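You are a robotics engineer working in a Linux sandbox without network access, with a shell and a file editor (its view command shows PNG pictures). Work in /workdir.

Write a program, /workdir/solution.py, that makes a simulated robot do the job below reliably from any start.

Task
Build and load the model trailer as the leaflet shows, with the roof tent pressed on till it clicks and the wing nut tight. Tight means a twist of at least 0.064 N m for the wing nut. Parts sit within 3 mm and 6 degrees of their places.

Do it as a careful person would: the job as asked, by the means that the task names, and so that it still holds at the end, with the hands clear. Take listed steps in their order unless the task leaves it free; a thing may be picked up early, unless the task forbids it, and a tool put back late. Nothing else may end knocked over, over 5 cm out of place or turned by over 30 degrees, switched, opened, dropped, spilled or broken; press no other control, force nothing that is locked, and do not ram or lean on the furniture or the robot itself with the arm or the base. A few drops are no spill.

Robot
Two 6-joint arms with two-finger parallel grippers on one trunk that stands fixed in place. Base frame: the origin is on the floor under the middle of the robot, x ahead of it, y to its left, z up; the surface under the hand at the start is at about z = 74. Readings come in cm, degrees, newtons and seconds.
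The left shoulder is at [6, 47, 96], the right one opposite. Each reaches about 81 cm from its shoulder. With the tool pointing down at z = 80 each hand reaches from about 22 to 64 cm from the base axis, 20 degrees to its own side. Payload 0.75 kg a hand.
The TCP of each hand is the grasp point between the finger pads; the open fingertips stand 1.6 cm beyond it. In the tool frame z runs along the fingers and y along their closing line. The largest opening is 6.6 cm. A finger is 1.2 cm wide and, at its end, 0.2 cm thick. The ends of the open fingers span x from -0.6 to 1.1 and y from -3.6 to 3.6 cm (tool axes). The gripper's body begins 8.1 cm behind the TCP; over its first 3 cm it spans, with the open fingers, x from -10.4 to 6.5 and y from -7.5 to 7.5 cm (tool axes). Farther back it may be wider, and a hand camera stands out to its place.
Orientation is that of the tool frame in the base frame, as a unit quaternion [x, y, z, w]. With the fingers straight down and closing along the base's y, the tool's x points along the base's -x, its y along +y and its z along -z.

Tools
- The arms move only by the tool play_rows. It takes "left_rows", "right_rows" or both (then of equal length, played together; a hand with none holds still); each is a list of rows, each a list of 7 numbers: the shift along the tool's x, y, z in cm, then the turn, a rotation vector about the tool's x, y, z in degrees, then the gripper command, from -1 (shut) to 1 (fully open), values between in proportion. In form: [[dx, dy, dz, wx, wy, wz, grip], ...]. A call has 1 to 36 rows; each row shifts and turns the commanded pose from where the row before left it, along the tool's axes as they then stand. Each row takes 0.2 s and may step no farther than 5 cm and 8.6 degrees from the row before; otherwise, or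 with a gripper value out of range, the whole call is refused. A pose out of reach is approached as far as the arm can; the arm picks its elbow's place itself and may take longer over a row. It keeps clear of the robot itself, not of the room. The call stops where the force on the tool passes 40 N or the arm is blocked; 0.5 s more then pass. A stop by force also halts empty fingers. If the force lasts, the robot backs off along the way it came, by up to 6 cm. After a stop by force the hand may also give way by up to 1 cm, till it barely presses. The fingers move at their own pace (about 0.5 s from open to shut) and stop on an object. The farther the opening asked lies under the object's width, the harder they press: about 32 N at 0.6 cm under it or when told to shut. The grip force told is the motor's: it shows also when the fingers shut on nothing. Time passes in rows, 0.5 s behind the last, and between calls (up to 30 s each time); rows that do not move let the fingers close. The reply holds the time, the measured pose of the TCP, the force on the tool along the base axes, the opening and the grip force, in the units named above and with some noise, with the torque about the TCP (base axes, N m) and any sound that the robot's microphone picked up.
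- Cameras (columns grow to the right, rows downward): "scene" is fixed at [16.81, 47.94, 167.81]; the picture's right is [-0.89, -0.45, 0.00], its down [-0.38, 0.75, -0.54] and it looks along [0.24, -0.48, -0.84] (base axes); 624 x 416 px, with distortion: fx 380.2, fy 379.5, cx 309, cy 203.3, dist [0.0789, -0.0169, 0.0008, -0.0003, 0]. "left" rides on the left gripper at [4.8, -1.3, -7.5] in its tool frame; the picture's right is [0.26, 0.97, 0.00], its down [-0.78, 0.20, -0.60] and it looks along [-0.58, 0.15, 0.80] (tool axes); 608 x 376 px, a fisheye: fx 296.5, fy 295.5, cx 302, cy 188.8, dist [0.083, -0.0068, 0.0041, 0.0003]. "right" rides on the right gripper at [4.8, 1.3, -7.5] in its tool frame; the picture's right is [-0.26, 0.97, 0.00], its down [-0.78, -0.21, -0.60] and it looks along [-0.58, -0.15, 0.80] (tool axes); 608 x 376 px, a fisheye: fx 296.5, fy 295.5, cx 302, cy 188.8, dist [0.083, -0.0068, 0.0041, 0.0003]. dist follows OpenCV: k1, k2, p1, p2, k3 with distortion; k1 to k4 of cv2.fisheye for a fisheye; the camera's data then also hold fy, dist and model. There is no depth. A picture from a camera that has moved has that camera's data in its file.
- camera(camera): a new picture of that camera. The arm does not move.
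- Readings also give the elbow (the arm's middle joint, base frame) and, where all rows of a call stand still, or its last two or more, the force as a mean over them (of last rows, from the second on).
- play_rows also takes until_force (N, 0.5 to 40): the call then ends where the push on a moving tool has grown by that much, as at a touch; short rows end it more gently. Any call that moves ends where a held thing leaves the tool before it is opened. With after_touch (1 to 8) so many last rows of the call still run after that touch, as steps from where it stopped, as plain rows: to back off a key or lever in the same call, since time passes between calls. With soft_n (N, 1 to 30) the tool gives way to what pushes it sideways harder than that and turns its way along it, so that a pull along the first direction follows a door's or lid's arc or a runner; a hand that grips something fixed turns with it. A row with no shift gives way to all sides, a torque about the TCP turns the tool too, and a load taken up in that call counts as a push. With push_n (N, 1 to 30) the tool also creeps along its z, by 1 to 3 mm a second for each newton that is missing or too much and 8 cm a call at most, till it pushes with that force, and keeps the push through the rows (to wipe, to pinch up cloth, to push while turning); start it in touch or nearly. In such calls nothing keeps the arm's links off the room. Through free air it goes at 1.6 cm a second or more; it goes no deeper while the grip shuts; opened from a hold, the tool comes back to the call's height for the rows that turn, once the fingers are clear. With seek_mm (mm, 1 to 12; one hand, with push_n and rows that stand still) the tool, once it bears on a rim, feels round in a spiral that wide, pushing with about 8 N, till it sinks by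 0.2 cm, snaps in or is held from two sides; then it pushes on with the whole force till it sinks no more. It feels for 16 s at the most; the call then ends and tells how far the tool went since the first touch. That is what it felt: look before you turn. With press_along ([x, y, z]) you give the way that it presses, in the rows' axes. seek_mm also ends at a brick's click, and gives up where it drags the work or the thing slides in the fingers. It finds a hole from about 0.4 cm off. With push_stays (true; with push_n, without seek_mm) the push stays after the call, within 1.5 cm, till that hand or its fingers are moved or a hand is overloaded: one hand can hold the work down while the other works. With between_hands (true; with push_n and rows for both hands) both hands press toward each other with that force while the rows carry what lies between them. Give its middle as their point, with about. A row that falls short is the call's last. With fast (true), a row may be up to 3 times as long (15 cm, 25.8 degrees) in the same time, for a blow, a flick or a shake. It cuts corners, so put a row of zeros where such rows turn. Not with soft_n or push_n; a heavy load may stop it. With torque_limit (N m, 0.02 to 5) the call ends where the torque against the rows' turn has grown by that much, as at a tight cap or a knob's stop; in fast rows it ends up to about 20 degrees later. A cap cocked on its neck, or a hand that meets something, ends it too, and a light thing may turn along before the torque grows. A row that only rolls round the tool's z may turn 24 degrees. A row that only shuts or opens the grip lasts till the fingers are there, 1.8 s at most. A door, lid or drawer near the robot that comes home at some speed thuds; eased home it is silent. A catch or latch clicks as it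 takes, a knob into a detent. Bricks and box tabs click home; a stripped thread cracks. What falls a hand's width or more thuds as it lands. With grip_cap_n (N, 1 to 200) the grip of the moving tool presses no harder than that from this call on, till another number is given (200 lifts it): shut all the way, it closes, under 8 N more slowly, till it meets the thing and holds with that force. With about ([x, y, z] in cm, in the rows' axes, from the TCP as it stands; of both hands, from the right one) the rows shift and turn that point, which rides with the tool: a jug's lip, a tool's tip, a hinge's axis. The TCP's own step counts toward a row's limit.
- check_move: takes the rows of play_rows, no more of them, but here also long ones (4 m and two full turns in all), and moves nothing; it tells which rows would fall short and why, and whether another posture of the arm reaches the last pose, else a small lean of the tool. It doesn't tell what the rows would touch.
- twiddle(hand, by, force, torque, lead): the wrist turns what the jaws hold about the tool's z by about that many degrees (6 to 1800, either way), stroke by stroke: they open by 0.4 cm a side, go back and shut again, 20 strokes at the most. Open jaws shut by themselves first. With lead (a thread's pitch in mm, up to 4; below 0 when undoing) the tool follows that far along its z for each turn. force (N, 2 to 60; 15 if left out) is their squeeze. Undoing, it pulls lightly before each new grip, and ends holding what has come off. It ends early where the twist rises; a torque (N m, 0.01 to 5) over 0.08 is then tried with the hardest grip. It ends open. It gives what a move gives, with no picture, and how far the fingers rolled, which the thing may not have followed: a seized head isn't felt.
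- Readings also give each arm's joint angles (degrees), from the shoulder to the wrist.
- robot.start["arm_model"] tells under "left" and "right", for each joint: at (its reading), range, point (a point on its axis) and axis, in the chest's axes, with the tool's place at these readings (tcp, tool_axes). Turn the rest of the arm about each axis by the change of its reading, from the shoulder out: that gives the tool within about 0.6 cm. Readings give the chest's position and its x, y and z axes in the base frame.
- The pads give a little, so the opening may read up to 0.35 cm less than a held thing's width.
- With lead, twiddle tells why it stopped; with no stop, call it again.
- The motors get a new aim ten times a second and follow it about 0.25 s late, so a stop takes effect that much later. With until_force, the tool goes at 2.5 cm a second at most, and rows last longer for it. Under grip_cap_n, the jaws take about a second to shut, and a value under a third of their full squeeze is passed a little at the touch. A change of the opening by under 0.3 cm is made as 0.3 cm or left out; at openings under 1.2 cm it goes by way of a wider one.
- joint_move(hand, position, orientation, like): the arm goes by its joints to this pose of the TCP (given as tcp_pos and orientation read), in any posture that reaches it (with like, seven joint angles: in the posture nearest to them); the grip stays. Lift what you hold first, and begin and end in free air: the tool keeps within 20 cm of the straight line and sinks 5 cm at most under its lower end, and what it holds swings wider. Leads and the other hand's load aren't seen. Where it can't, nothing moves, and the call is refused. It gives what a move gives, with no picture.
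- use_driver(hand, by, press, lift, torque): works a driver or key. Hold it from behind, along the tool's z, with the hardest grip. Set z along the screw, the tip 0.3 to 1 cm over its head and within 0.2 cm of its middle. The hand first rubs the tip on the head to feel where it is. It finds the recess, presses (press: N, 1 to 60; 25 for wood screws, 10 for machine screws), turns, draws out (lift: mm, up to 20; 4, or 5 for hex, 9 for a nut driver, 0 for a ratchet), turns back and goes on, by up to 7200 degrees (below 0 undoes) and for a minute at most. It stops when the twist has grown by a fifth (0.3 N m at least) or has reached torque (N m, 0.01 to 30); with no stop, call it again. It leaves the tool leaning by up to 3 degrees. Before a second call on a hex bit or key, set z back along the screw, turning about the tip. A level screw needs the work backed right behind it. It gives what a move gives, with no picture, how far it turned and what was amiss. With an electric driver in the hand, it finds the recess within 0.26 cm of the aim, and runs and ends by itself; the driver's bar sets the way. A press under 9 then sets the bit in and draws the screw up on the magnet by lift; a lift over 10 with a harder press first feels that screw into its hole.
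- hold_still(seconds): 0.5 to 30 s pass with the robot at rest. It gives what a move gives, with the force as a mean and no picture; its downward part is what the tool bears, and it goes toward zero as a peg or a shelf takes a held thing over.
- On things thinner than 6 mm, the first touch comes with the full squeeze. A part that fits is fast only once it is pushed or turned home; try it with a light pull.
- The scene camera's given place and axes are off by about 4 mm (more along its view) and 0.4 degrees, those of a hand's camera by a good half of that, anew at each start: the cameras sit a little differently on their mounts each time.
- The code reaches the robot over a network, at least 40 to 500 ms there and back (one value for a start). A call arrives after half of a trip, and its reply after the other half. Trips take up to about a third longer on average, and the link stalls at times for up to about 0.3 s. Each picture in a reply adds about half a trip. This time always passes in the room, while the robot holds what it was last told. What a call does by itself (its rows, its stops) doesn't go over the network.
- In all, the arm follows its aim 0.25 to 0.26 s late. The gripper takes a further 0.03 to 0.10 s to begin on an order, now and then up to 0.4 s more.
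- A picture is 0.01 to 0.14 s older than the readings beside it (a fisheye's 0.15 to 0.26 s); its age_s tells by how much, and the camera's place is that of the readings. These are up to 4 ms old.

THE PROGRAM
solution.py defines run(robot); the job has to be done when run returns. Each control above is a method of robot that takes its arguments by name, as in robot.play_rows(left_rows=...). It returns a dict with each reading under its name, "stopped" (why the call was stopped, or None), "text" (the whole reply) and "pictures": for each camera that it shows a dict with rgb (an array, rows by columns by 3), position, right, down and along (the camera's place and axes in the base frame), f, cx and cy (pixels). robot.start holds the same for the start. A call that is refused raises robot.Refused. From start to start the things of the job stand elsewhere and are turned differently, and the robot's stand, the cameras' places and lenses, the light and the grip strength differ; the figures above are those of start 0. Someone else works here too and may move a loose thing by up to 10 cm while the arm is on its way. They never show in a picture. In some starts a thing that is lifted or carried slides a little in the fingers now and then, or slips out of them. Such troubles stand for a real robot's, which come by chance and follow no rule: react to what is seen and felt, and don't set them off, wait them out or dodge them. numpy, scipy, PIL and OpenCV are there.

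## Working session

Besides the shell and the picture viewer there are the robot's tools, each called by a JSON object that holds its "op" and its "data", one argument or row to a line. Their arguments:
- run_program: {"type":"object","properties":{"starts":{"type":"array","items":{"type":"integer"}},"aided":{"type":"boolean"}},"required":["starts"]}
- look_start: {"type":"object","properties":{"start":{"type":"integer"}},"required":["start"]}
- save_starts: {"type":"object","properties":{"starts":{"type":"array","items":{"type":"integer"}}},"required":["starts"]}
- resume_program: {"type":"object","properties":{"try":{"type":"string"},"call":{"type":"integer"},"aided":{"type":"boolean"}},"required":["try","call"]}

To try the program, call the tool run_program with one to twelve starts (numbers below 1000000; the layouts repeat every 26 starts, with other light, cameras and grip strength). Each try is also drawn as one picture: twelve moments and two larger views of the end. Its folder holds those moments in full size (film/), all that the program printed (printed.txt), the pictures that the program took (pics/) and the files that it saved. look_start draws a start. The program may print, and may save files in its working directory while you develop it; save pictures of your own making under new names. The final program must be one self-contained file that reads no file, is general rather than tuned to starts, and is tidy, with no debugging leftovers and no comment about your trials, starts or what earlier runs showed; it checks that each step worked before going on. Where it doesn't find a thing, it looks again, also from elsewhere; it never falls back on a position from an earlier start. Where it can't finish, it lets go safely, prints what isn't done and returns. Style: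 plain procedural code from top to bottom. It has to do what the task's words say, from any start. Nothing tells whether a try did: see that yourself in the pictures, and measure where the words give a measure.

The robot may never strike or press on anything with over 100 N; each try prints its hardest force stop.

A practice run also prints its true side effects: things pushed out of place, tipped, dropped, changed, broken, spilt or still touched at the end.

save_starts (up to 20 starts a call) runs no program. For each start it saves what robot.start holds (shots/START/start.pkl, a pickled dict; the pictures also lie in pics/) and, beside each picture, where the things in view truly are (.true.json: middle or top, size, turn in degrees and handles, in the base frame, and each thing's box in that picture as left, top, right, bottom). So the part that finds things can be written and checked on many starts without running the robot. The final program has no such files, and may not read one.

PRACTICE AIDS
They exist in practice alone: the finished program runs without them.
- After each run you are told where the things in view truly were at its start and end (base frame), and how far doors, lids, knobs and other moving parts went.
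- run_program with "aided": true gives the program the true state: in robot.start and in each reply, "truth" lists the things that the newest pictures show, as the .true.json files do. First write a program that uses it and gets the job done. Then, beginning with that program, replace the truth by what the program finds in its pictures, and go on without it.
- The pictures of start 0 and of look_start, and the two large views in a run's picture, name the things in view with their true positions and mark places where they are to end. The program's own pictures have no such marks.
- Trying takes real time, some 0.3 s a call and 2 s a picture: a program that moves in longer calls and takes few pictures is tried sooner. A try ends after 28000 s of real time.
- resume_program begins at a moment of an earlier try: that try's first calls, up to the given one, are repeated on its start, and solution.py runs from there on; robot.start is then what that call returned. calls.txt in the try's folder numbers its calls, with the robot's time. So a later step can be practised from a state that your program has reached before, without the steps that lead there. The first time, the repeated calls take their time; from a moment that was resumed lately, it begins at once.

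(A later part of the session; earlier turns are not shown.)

```bash
cd /workdir; cat src/90_job.py src/55_find.py
```

```text
# ---------------------------------------------------------------------------------------------
# The job.
# ---------------------------------------------------------------------------------------------
MODELS = {"board": board_model, "trailer": trailer_model, "mudguard": mudguard_model, "tank": tank_model,
          "cooler": cooler_model, "chest": chest_model, "can": can_model, "bottle": bottle_model,
          "side": side_model, "end": end_model, "hoop": hoop_model, "rack": rack_model, "wheel": wheel_model,
          "tent": tent_model, "nut": nut_model}
STEPS = (  # the leaflet: each part, what carries it, and its place on the trailer (x, y, z, yaw)
    ("mudguard", "trailer", (8, -1, -1.8, 90)), ("mudguard", "trailer", (-8, -1, -1.8, 90)),
    ("tank", "trailer", (0, 5.6, 0, 0)), ("cooler", "trailer", (0, 0, 0, 0)), ("chest", "trailer", (0, -5.6, 0, 0)),
    ("can", "trailer", (2.7, 12.7, -0.6, 90)), ("can", "trailer", (-2.7, 12.7, -0.6, 90)),
    ("bottle", "trailer", (0, 15, -0.6, 0)),
    ("side", "trailer", (5.6, 0, 0, 90)), ("side", "trailer", (-5.6, 0, 0, 90)),
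    ("end", "trailer", (0, 9.4, 0, 0)), ("end", "trailer", (0, -9.4, 0, 0)),
    ("hoop", "trailer", (0, 9.4, 0, 0)), ("hoop", "trailer", (0, -9.4, 0, 0)),
    ("rack", "hoop", (0, 0, 7.33, 0)),
    ("wheel", "rack", (0, -5.22, 7.75, 0)), ("tent", "rack", (0, 3.7, 7.8, 90)),
    ("nut", "rack", (0, -5.22, 10.0, 0)))
STAGES = {0: 1, 1: 10, 10: 14, 14: 18}  # the steps before which the trailer may be drawn, and the next such step


def new_job(robot):
    job = {"robot": robot, "reply": robot.start, "gripper": gripper_model(), "things": [], "snaps": 0,
           "lenses": robot.start["pictures"],
           "arms": {hand: new_arm(robot.start, hand) for hand in HANDS}}
    for kind, model in MODELS.items():
        shape = make_shape(*model(), 0.6 if kind == "board" else 0.3)
        points = None if kind == "board" else skin(shape["solids"], 0.5)
        grasps = grasps_of(kind, points) if kind in GRIPS else None
        for number in range(2 if kind in ("mudguard", "can", "side", "end", "hoop") else 1):
            job["things"].append({"name": f"{kind} {number + 1}", "kind": kind, "shape": shape, "skin": points,
                                  "grasps": grasps, "pose": None, "failed": [], "seat": None})
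    job["board"], job["trailer"] = job["things"][:2]
    job["trailer"]["seat"] = np.eye(4)
    for hand in HANDS:
        job["arms"][hand]["mount"] = measure_mount(job, hand, robot.start["pictures"][hand])
    return job


def build(job):
    """Takes the steps in their order, till one of them can't be done."""
    for number, step in enumerate(STEPS):
        if number < len(on_trailer(job)) - 1:
            continue
        checkpoint(job, number)
        if number in STAGES:
            stand = best_stand(job, job["home"], STEPS[number:STAGES[number]], STEPS[STAGES[number]:])
            if stand is not None:
                draw_trailer(job, stand)
        if not fit_part(job, *step):
            return
    checkpoint(job, len(STEPS))


def finish(job):
    """Puts back what is still held, takes both hands away and tells what is left undone."""
    for hand, arm in job["arms"].items():
        if holding(job, hand):
            put_back(job, hand)
        arm["opening"] = WIDE_OPEN
        park(job, hand)
    left = [kind for kind, *_ in STEPS[len(on_trailer(job)) - 1:]]
    print("Not done: " + ", ".join(left) if left else "The trailer is built: the tent clicked and the wing nut is tight.")


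def run(robot):
    job = new_job(robot)
    try:
        views = survey(job) or survey(job)
        if views:
            find_parts(job, views)
            views.clear()
            job["home"] = job["trailer"]["pose"]
            build(job)
    except robot.Refused as refusal:
        print("A move was refused:", refusal)
    finish(job)
# ---------------------------------------------------------------------------------------------
# Finding things.
# ---------------------------------------------------------------------------------------------
FOUND, SURELY_FOUND, GRID = 0.4, 0.7, 0.3
ROUND = ("bottle", "wheel")
GREY, GREEN = ((0, 0), (0.05, -0.12)), ((-0.04, -0.25), (-0.02, -0.6))
TINTS = {  # the palest and the fullest look of each part's colour, as log(red / green) and log(blue / green)
    "tank": ((-0.2, 0.17), (-0.65, 0.48)), "can": ((0.35, -0.04), (1.2, -0.2)), "chest": ((0.18, -0.7), (0.32, -1.8)),
    "bottle": ((0.42, -0.65), (0.75, -1.35)), "mudguard": GREEN, "side": GREEN, "end": GREEN,
    "cooler": ((0, 0), (0.08, -0.17)), "wheel": GREY, "rack": GREY, "hoop": ((0, 0), (0.2, -0.35)),
    "tent": ((0.08, -0.25), (0.25, -0.7)), "nut": ((0.12, -0.4), (0.5, -1.2))}
LIGHTNESS = {"cooler": (0.15, 9), "wheel": (-9, -0.8), "rack": (-9, -0.8), "nut": (-1.1, 9)}
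ON_SIDE, ON_END, UPSIDE_DOWN = turn(0, 90), turn(1, 90), turn(0, 180)
OTHER_RESTS = {"tank": (ON_SIDE, ON_END), "cooler": (ON_SIDE, ON_END, UPSIDE_DOWN), "chest": (ON_SIDE, ON_END),
               "can": (ON_SIDE, ON_END), "bottle": (ON_SIDE,), "mudguard": (ON_SIDE, UPSIDE_DOWN), "side": (ON_SIDE,),
               "end": (ON_SIDE,), "hoop": (ON_SIDE,), "rack": (), "wheel": (ON_SIDE,), "tent": (ON_SIDE, UPSIDE_DOWN),
               "nut": (ON_SIDE, UPSIDE_DOWN)}


def colours_of(view):
    """For each pixel log(red / green), log(blue / green), and its lightness against the usual one."""
    if "colours" not in view:
        logs = np.log(cv2.blur(view["lens"]["rgb"], (3, 3)) + np.float32(6))
        usual = np.percentile(logs[::4, ::4, 1], 70)
        view["colours"] = np.dstack([logs[..., ::2] - logs[..., 1:2], logs[..., 1] - usual]).astype(np.float32)
    return view["colours"]


def suits(colours, kind):
    """How well colours suit a kind of part, washed out by glare or not."""
    chroma, (pale, full) = colours[..., :2], np.array(TINTS[kind], np.float32)
    share = np.clip((chroma - pale) @ (full - pale) / ((full - pale) @ (full - pale)), 0, 1)
    tint = np.exp(-((chroma - pale - share[..., None] * (full - pale)) ** 2).sum(-1) / (2 * 0.08**2))
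    if kind == "nut":
        tint = np.maximum(tint, np.clip(8 * colours[..., 2] - 1.5, 0, 1))
    dark, light = LIGHTNESS.get(kind, (-9, 9))
    return tint * np.clip(1 - 3.5 * np.maximum(dark - colours[..., 2], colours[..., 2] - light), 0.1, 1)


def surface_pixels(view, thing, pose, others):
    """Pixels that the thing would fill."""
    points = thing["skin"][np.random.default_rng(0).permutation(len(thing["skin"]))[:60]]
    points = carry(pose, 0.9 * points + 0.1 * points.mean(0))
    pixels = to_pixels(view["lens"], carry(inverse(view["camera"]), points))
    return pixels[in_picture(view, pixels) & ~hidden(points, view["camera"][:3, 3], [*view["hand"], *others])]


def rough_poses(view, thing, guesses, radius, keep, others=()):
    """Slides each guess over the table, up to radius each way, and gives those that best meet the picture."""
    found, tint = [], suits(colours_of(view), thing["kind"]) if thing["kind"] in TINTS else None
    for guess in guesses:
        index = visible_edges(view, thing["shape"], guess, others)
        if len(index) < 12:
            continue
        index = index[np.random.default_rng(0).permutation(len(index))[:200]]
        pixels, normals, weights, motion = project_edges(view, thing["shape"], guess, index)
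        motion = motion[:, :, :3] @ guess[:2, :3].T
        width = np.clip(np.ptp(pixels, axis=0).max() / 24, 1.2, 3)
        steps = np.arange(-radius, radius + 1e-6, max(radius / 14, 0.85 * width / np.abs(motion).max((1, 2)).mean()))
        shifts = np.stack(np.meshgrid(steps, steps), -1).reshape(-1, 2)
        scores = nearness(view, pixels, normals, motion, shifts, width) @ weights / (weights.sum() + 3)
        if tint is not None:
            at = (surface_pixels(view, thing, guess, others) + (shifts @ motion.mean(0).T)[:, None]).astype(int)
            scores *= 0.2 + tint.take(at[..., 1] * tint.shape[1] + at[..., 0], mode="clip").sum(1) / (at.shape[1] + 1)
        found.append((scores.max(), frame((*shifts[scores.argmax()], 0)) @ guess))
    best = []
    for score, pose in sorted(found, key=lambda entry: -entry[0]):
        if len(best) < keep and all(np.dot(gap(pose, other), (1, 0.07)) > 1 for _, other in best):
            best.append((score, pose))
    return best


def on_trailer(job):
    return [thing for thing in job["things"] if thing["seat"] is not None]


def move_trailer(job, pose):
    for thing in on_trailer(job):
        thing["pose"] = pose @ thing["seat"]


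def loaded_trailer(job):
    return joined([(thing["shape"], thing["seat"]) for thing in on_trailer(job)])


def find_large(view, shape, middle, reach, others):
    """The best fit of a large level shape within reach of a pose, or None."""
    steps = np.arange(-reach, reach + 1, 5)
    guesses = [frame((x, y, 0)) @ middle @ turn(2, yaw) for x in steps for y in steps for yaw in (-6, -2, 2, 6)]
    fits = [fit_pose(view, shape, pose, wrist_doubt(view, pose, 0.6, 2.5) + spread(1, 1, 0.1, 0.1, 0.1, 3), others)
            for _, pose in rough_poses(view, {"kind": None, "shape": shape}, guesses, 3.5, 3, others)]
    trace("  large", [(round(fit["match"], 2), round(fit["count"])) for fit in fits])
    fits = [fit for fit in fits if fit["match"] > 0.55 and fit["count"] > 150]
    return max(fits, key=lambda fit: fit["match"], default=None)


def ground_height(job, points):
    """The height of the board or table under each point."""
    board = job["board"]["pose"]
    on_board = (np.abs(carry(inverse(board), points)[..., :2]) < BOARD_HALF).all(-1)
    return board[2, 3] - BOARD_THICK * ~on_board


def rested(job, thing, pose):
    """The pose, raised or lowered until the thing touches the board or table."""
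    points = carry(pose, thing["skin"])
    return raised(pose, (ground_height(job, points) - points[:, 2]).max())


def laid_on(heights, thing, pose):
    """The pose, raised or lowered until the thing touches a height map."""
    return raised(pose, -headroom(heights, carry(pose, thing["skin"])) - MARGINS[0])


def tipped(heights, thing, pose):
    """The pose in which a thing comes to lie on a height map when it is let go in this one."""
    middle, random = thing["skin"].mean(0), np.random.default_rng(0)
    arms = np.linalg.norm(np.cross(np.eye(3)[:, None], thing["skin"] - middle), axis=2).max(1)
    for _ in range(10):
        turns = [np.eye(4)] + [from_twist(np.r_[0, 0, 0, random.normal(size=3) * 6 / arms * (np.abs(pose[2, :3]) < 0.8)])
                               for _ in range(40)]
        pose = min((laid_on(heights, thing, pose @ frame(middle) @ turned @ frame(-middle)) for turned in turns),
                   key=lambda pose: carry(pose, middle)[2])
    return pose


def rest_guesses(job, thing, spot, rest):
    """Ways in which a thing may lie at a spot on one of its sides, also leaning on the board's edge."""
    middle, size = thing["skin"].mean(0), np.ptp(thing["skin"], axis=0).max()
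    board = job["board"]["pose"]
    local = carry(inverse(board), (*spot, 0))[:2]
    beyond = np.abs(local) - BOARD_HALF
    outward = yaw_of(board) + (90 * np.sign(local[1]) if beyond[1] > beyond[0] else 180 * (local[0] < 0))
    tilts = (0, min(18, 70 / size)) if -1.5 < beyond.max() < size / 2 + 1.5 else (0,)
    upright = rest[2, 2] > 0.9
    span = 1 if upright and thing["kind"] in ROUND else 180 if abs(rest[2, 2]) > 0.9 and thing["kind"] != "rack" else 360
    return [rested(job, thing, flat(*spot, 0, outward) @ turn(1, tilt) @ turn(2, yaw) @ rest @ frame(-middle))
            for tilt in tilts for yaw in np.arange(0, span, np.clip(90 / size, 6, 20))]


def table_grid(job):
    """Points over the board and the table round it, about as high as the middles of loose parts."""
    x, y = np.meshgrid(np.arange(-22.5, 34, GRID), np.arange(-54, 54, GRID), indexing="ij")
    return np.stack([x, y, np.full(x.shape, 0.4)], -1)


def grid_edges(view, grid, pixels):
    """How strong an edge shows at each cell's pixel. On the board's rim only edges that cross it count."""
    gx, gy = view["gx"] / view["floor"], view["gy"] / view["floor"]
    tensor = np.dstack([(gx * gx).sum(2), 2 * (gx * gy).sum(2), (gy * gy).sum(2)])
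    tensor = cv2.blur(tensor / np.maximum(40, tensor[..., :1] + tensor[..., 2:]), (3, 3))
    xx, xy, yy = cv2.remap(tensor, pixels, None, cv2.INTER_LINEAR).transpose(2, 0, 1)
    edges, beyond = xx + yy, np.abs(grid[..., :2]) - BOARD_HALF
    for axis in (0, 1):
        x, y = unit(np.gradient(pixels, axis=axis)).transpose(2, 0, 1)
        on_rim = (np.abs(beyond[..., 1 - axis]) < 0.8) & (beyond[..., axis] < 0.8)
        edges = np.where(on_rim, xx * x * x + xy * x * y + yy * y * y, edges)
    return np.clip(1.1 * edges - 0.1, 0, 1).astype(np.float32)


def from_above(job, view):
    """A view's colours and edges on the table's grid, and how well it shows each cell."""
    if "above" not in view:
        grid, back = table_grid(job), inverse(view["camera"])
        free = np.ones(view["gx"].shape[:2], np.uint8)
        for shape, pose, _ in view["hand"]:
            for solid in shape["solids"]:
                local = carry(back @ pose, (solid[:, None] + solid[::2]).reshape(-1, 3) / 2)
                cv2.fillConvexPoly(free, cv2.convexHull(to_pixels(view["lens"], local).astype(np.int32)), 0)
        local = carry(back @ job["board"]["pose"], grid)
        pixels, ranges = to_pixels(view["lens"], local).astype(np.float32), np.linalg.norm(local, axis=2)
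        steep = (view["camera"][2, 3] - job["board"]["pose"][2, 3]) / ranges
        free = cv2.remap(cv2.erode(free, np.ones((9, 9), np.uint8)), pixels, None, cv2.INTER_NEAREST)
        view["above"] = (cv2.remap(colours_of(view), pixels, None, cv2.INTER_LINEAR), grid_edges(view, grid, pixels),
                         (free * (local[..., 2] > 1) * steep**3 * 30 / np.maximum(ranges, 20)).astype(np.float32))
    return view["above"]


def spot_scores(job, thing, views):
    """For each cell of the grid, how much the views show of the thing's colour with edges that nothing known explains."""
    grid, back = table_grid(job), inverse(job["board"]["pose"])
    solids = [carry(back @ pose, solid) for shape, pose, _ in blockers(job, thing) for solid in shape["solids"]]
    total, weight = 0, 0.3
    for view in views:
        colours, edges, share = from_above(job, view)
        eye, free = carry(back, view["camera"][:3, 3]), np.ones(share.shape, np.uint8)
        for solid in solids[1:]:
            cast = eye + (solid - eye) * (eye[2] - grid[0, 0, 2]) / np.maximum(eye[2] - solid[:, 2:], 2)
            cv2.fillConvexPoly(free, cv2.convexHull(((cast - grid[0, 0])[:, 1::-1] / GRID).astype(np.int32)), 0)
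        free = cv2.erode(free, np.ones((5, 5), np.uint8)) * (share > 0)
        evidence = suits(colours, thing["kind"]) * np.minimum(1, 4 * cv2.blur(edges * free, (7, 7)))
        total, weight = total + share * free * evidence, weight + share * free
    size = np.ptp(thing["skin"], axis=0).max()
    scores = cv2.GaussianBlur((total / weight).astype(np.float32), (0, 0), min(1.4, 0.25 * size) / GRID)
    length = int(3 * size / GRID)
    return scores - np.maximum(cv2.blur(scores, (length, 1)), cv2.blur(scores, (1, length)))


def likely_spots(job, thing, views):
    """The best spots for a thing. The nut, being much like wood in colour, gets more of them."""
    scores, grid, spots = spot_scores(job, thing, views), carry(job["board"]["pose"], table_grid(job)), []
    least, count = max(0.015, 0.15 * scores.max()), 12 if thing["kind"] == "nut" else 3
    while len(spots) < count and scores.max() > least:
        spots.append(grid[np.unravel_index(scores.argmax(), scores.shape)])
        scores[np.linalg.norm(grid - spots[-1], axis=2) < 3] = 0
    return spots


def agree(job, thing, pose, doubt, views):
    """Fits a pose to several views in turn. Gives a score of how well they bear it out, and the pose."""
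    hits, edges, tints, others = 0, 6, [0.5], blockers(job, thing)
    for view in views:
        slack = wrist_doubt(view, pose, 0.1, 0.25)
        fit = fit_pose(view, thing["shape"], pose, doubt + slack, others)
        if fit["count"] == 0:
            continue
        hits, edges = hits + fit["count"] / (1 + 0.015 * fit["strayed"] ** 2), edges + fit["count"] / fit["match"]
        at = surface_pixels(view, thing, fit["pose"], others).astype(int)
        tints += list(suits(colours_of(view)[at[:, 1], at[:, 0]], thing["kind"]))
        info = np.linalg.inv(np.linalg.inv(fit["info"] / 4 + 1e-4 * np.eye(6)) + slack)
        doubt = np.linalg.inv(np.linalg.inv(doubt) + info)
        pose = pose @ from_twist(doubt @ info @ to_twist(inverse(pose) @ fit["pose"]))
        if hits < 0.4 * (edges - 6):
            break
    return hits / edges * min(1, 0.6 + np.mean(tints)), pose


def best_views(job, thing, point, views, count):
    """The views that show the space round a point best."""
    cloud = point + 1.5 * unit(np.random.default_rng(0).normal(size=(30, 3))) * (1, 1, 0.2)
    scores = []
    for view in views:
        local = carry(inverse(view["camera"]), cloud)
        shown = in_picture(view, to_pixels(view["lens"], local), 8) & (local[:, 2] > 1)
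        shown &= ~hidden(cloud, view["camera"][:3, 3], view["hand"] + blockers(job, thing))
        distance = np.linalg.norm(local[0])
        scores.append(shown.mean() ** 2 * 30 / max(18, distance) * (view["camera"][2, 3] - point[2]) / distance)
    return [views[k] for k in np.argsort(scores)[::-1][:count] if scores[k] > 0.2]


def doubt_about(thing, pose, shift, angle):
    """The doubt about a thing that rests somewhere, given for shifts along the table and turns on it."""
    middle = frame(carry(pose, thing["skin"].mean(0)))
    return spinless(thing, seen_from(pose, middle, spread(shift, shift, 0.6 * shift, 0.7 * angle, 0.7 * angle, angle)))


def spinless(thing, doubt):
    """The doubt, less any turn of a round thing about its own axis."""
    keep = np.diag([1, 1, 1, 1, 1, 0.01 if thing["kind"] in ROUND else 1])
    return keep @ doubt @ keep


def locate(job, thing, views, spots):
    """Searches the views for a loose thing at some spots. Gives a score and its pose, or None for that."""
    best, others, radius = (FOUND, None), blockers(job, thing), 0.6 + 0.35 * np.ptp(thing["skin"], axis=0).max()
    for rests, count in (([np.eye(4)], len(spots)), (OTHER_RESTS[thing["kind"]], 4)):
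        for spot in spots[:count]:
            near = best_views(job, thing, spot, views, 3)
            guesses = [guess for rest in rests for guess in rest_guesses(job, thing, spot[:2], rest)]
            for _, pose in rough_poses(near[0], thing, guesses, radius, 3, others) if near else ():
                pose = rested(job, thing, pose)
                score, pose = agree(job, thing, pose, doubt_about(thing, pose, 0.35, 7), near)
                score -= 0.2 * max(0, abs(rested(job, thing, pose)[2, 3] - pose[2, 3]) - 0.3) + 0.04 * (1 - pose[2, 2])
                trace("   try", thing["name"], pose[2, :3], len(near), score, to_twist(inverse(job["board"]["pose"]) @ pose))
                best = max(best, (score, pose), key=lambda entry: entry[0])
                if score < 0.3:
                    break
            if best[0] > SURELY_FOUND:
                return best
    return best


def lengthwise(thing, pose):
    """A long thing's edges fit anywhere along them: the poses farther along that are worth a try too."""
    size = np.ptp(thing["skin"], axis=0)
    slides = [side * 0.9 * k for k in range(1, 5) for side in SIDES] if size.max() > 9.5 else []
    return [pose @ frame(slide * np.eye(3)[size.argmax()]) for slide in slides]


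def unexplained(job, view, thing):
    """The view, with the edges of the known things left out of account."""
    counted = np.ones_like(view["counted"])
    for known in [known for known in job["things"] if known["pose"] is not None and known is not thing]:
        shape, seen = known["shape"], inverse(view["camera"]) @ known["pose"]
        index = visible_edges(view, shape, known["pose"], blockers(job, thing, known), -20)
        ends = shape["points"][index, None] + shape["steps"][index, None] * [[-0.5], [0.5]]
        cv2.polylines(counted, np.round(to_pixels(view["lens"], carry(seen, ends))).astype(np.int32), False, 0, 3)
    return {**{key: view[key] for key in view if key != "maps"}, "counted": counted}


def comb(job, thing, views, point):
    """Searches all round a point for a thing that has fallen, also on top of others. Gives a score and its pose."""
    floors = [height_map(job, [thing["name"]], (0, job["board"]["pose"][2, 3] + top))[0] for top in (2, np.inf)]
    views, others, found = [unexplained(job, view, thing) for view in views], blockers(job, thing), []
    for x, y, heights in product(range(-10, 11, 4), range(-10, 11, 4), floors):
        spot = point + (x, y, 0)
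        spot[2] -= headroom(heights, spot[None])
        if heights is floors[1] and headroom(floors[0], spot[None]) < 1:
            continue
        guesses = [laid_on(heights, thing, guess) for rest in (np.eye(4), *OTHER_RESTS[thing["kind"]])
                   for guess in rest_guesses(job, thing, spot[:2], rest)]
        for view in best_views(job, thing, spot, views, 1):
            found += [(*entry, heights) for entry in rough_poses(view, thing, guesses, 2.3, 2, others)]
    found = [(0, *entry[1:]) for entry in sorted(found, key=lambda entry: -entry[0])]
    for count, shift, angle in ((16, 0.5, 6), (6, 0.3, 4), (3, 0.2, 3), (2, 0.2, 3)):
        for _, pose, heights in sorted(found, key=lambda entry: -entry[0])[:count]:
            near, pose = best_views(job, thing, carry(pose, thing["skin"].mean(0)), views, 3), tipped(heights, thing, pose)
            score, pose = agree(job, thing, pose, doubt_about(thing, pose, shift, angle), near)
            afloat = min(gap(pose, other)[0] for other in (laid_on(heights, thing, pose), rested(job, thing, pose)))
            trace("   comb", thing["name"], count, len(near), score, afloat, to_twist(pose))
            found.append((score - 0.2 * max(0, afloat - 0.3), pose, heights))
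    return max([(FOUND, None), *(entry[:2] for entry in found)], key=lambda entry: entry[0])


SURVEY = (  # hand, what to look at, a point on it, distance, and the tool's yaw, lean and bearing of lean
    ("right", "trailer", (0, 0, 0), 25, 0, 0, 0), ("right", "trailer", (0, -2, 0), 21, -60, 30, 0),
    ("right", "board", (-12, -30, 0), 27, -90, 30, 90), ("right", "trailer", (0, -2, 0), 21, 90, 20, 90),
    ("right", "board", (6, -38, 0), 28, 90, 30, -90), ("right", "board", (-8, -42, 0), 27, 120, 30, -60),
    ("right", "trailer", (0, 0, 0), 21, 160, 25, 0),
    ("left", "trailer", (0, 11, 0), 27, -50, 15, -50), ("left", "trailer", (0, 13, 0), 21, -130, 35, -30),
    ("left", "board", (-12, 40, 0), 27, -120, 30, 60), ("left", "board", (-12, 30, 0), 30, -90, 30, 90),
    ("left", "board", (6, 44, 0), 27, -90, 15, 90), ("left", "board", (-12, 22, 0), 30, 0, 15, 180),
    ("left", "trailer", (0, 14, 0), 21, 40, 30, -70), ("left", "board", (0, 22, 0), 30, 90, 30, -90),
    ("left", "board", (18, 38, 0), 27, 130, 30, -50), ("left", "board", (16, 26, 0), 27, 130, 30, -30))
HOLDERS = {"side 1": (-12.5, -10.05, 1.33, 90), "side 2": (-12.5, 10.95, 1.33, 90), "end 1": (-13, -27.55, 1.33, 90),
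           "end 2": (-8, -27.55, 1.33, 90), "hoop 1": (-3, -25.54, 1.33, 90), "hoop 2": (1.8, -25.54, 1.33, 90),
           "rack 1": (10.53, -29.05, 1.08, 0)}
SEARCH_ORDER = ("tank", "chest", "can", "bottle", "mudguard", "wheel", "cooler", "tent", "side", "end", "hoop", "rack", "nut")


def sightings_in(job, view, shapes, known, slack):
    """Sightings of the trailer and the board: known ones are fitted near their poses, others searched for."""
    out = []
    for name, shape in shapes.items():
        pose = job[name]["pose"]
        others = [(shapes[other], job[other]["pose"], 0.1) for other in known if other != name]
        if name in known:
            doubt = wrist_doubt(view, pose, slack, 2.3 * slack) + spread(slack, slack, 0.05, 0.1, 0.1, slack)
            fit = fit_pose(view, shape, pose, doubt, others)
        else:
            fit = find_large(view, shape, pose, 5, others) if known or name == "trailer" else None
        trace("  sighting", name, *((fit["match"], fit["count"], fit["strayed"], to_twist(inverse(pose) @ fit["pose"])) if fit else ()))
        if fit and fit["match"] > 0.5 and fit["count"] > 60:
            out.append(sighting(view, name, fit))
    return out


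def survey(job):
    """Looks over the table with both hands and calibrates the arms by it. Gives the views, or None."""
    board, trailer = job["board"], job["trailer"]
    board["pose"] = find_board(job["robot"].start["pictures"]["scene"], TABLE_HEIGHT + BOARD_THICK)
    trailer["pose"] = raised(board["pose"], DECK_HEIGHT)
    stock = [(thing["shape"], flat(*HOLDERS[thing["name"]])) for thing in job["things"] if thing["name"] in HOLDERS]
    shapes = {"trailer": trailer["shape"], "board": joined([(board["shape"], np.eye(4)), *stock])}
    views, sightings = [], []
    for hand, name, point, distance, *bearing in SURVEY:
        pose = look_pose(job, hand, carry(job[name]["pose"], point), distance, *bearing, lowest=TABLE_HEIGHT + 16)
        if pose is None or not travel(job, hand, pose):
            continue
        views.append(take_view(job, hand))
        count = sum(view["by"] == hand and seen == "trailer" for view, seen, _, _ in sightings)
        known = {seen for _, seen, _, _ in sightings} if count else set()
        sightings += sightings_in(job, views[-1], shapes, known, 0.7 / max(1, count))
        calibrate(job, sightings)
        trace("survey", hand, [name for other, name, _, _ in sightings if other is views[-1]], job["arms"][hand]["offsets"], to_twist(board["pose"]), to_twist(inverse(board["pose"]) @ trailer["pose"]))
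    if len({(view["by"], seen) for view, seen, _, _ in sightings}) < 4:
        return None
    sightings = [found for view in views for found in sightings_in(job, aim_view(job, view), shapes, shapes, 0.12)]
    calibrate(job, sightings)
    trace("calibrated", len(sightings), *(arm["offsets"] for arm in job["arms"].values()), to_twist(board["pose"]), to_twist(inverse(board["pose"]) @ trailer["pose"]))
    return [aim_view(job, view) for view in views]


def find_parts(job, views):
    """Checks that the holders hold their parts, and searches the views for all other parts."""
    held = [thing for thing in job["things"] if thing["name"] in HOLDERS]
    for part in held:
        part["pose"] = job["board"]["pose"] @ flat(*HOLDERS[part["name"]])
    for part in held:
        near = best_views(job, part, carry(part["pose"], part["skin"].mean(0)), views, 3)
        poses = [part["pose"] @ turn(2, yaw) for yaw in (0, 180)[:1 + (part["kind"] == "rack")]]
        fits = [agree(job, part, pose, doubt_about(part, pose, 0.15, 1.2), near) for pose in poses]
        score, pose = max(fits, key=lambda fit: fit[0])
        trace("holder", part["name"], score, to_twist(inverse(poses[0]) @ pose))
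        part["pose"] = pose if score > FOUND else None
    for kind in SEARCH_ORDER:
        for part in job["things"]:
            if part["kind"] == kind and part["pose"] is None:
                score, part["pose"] = locate(job, part, views, likely_spots(job, part, views))
                trace("found", part["name"], score, part["pose"] is not None and to_twist(part["pose"]))
```

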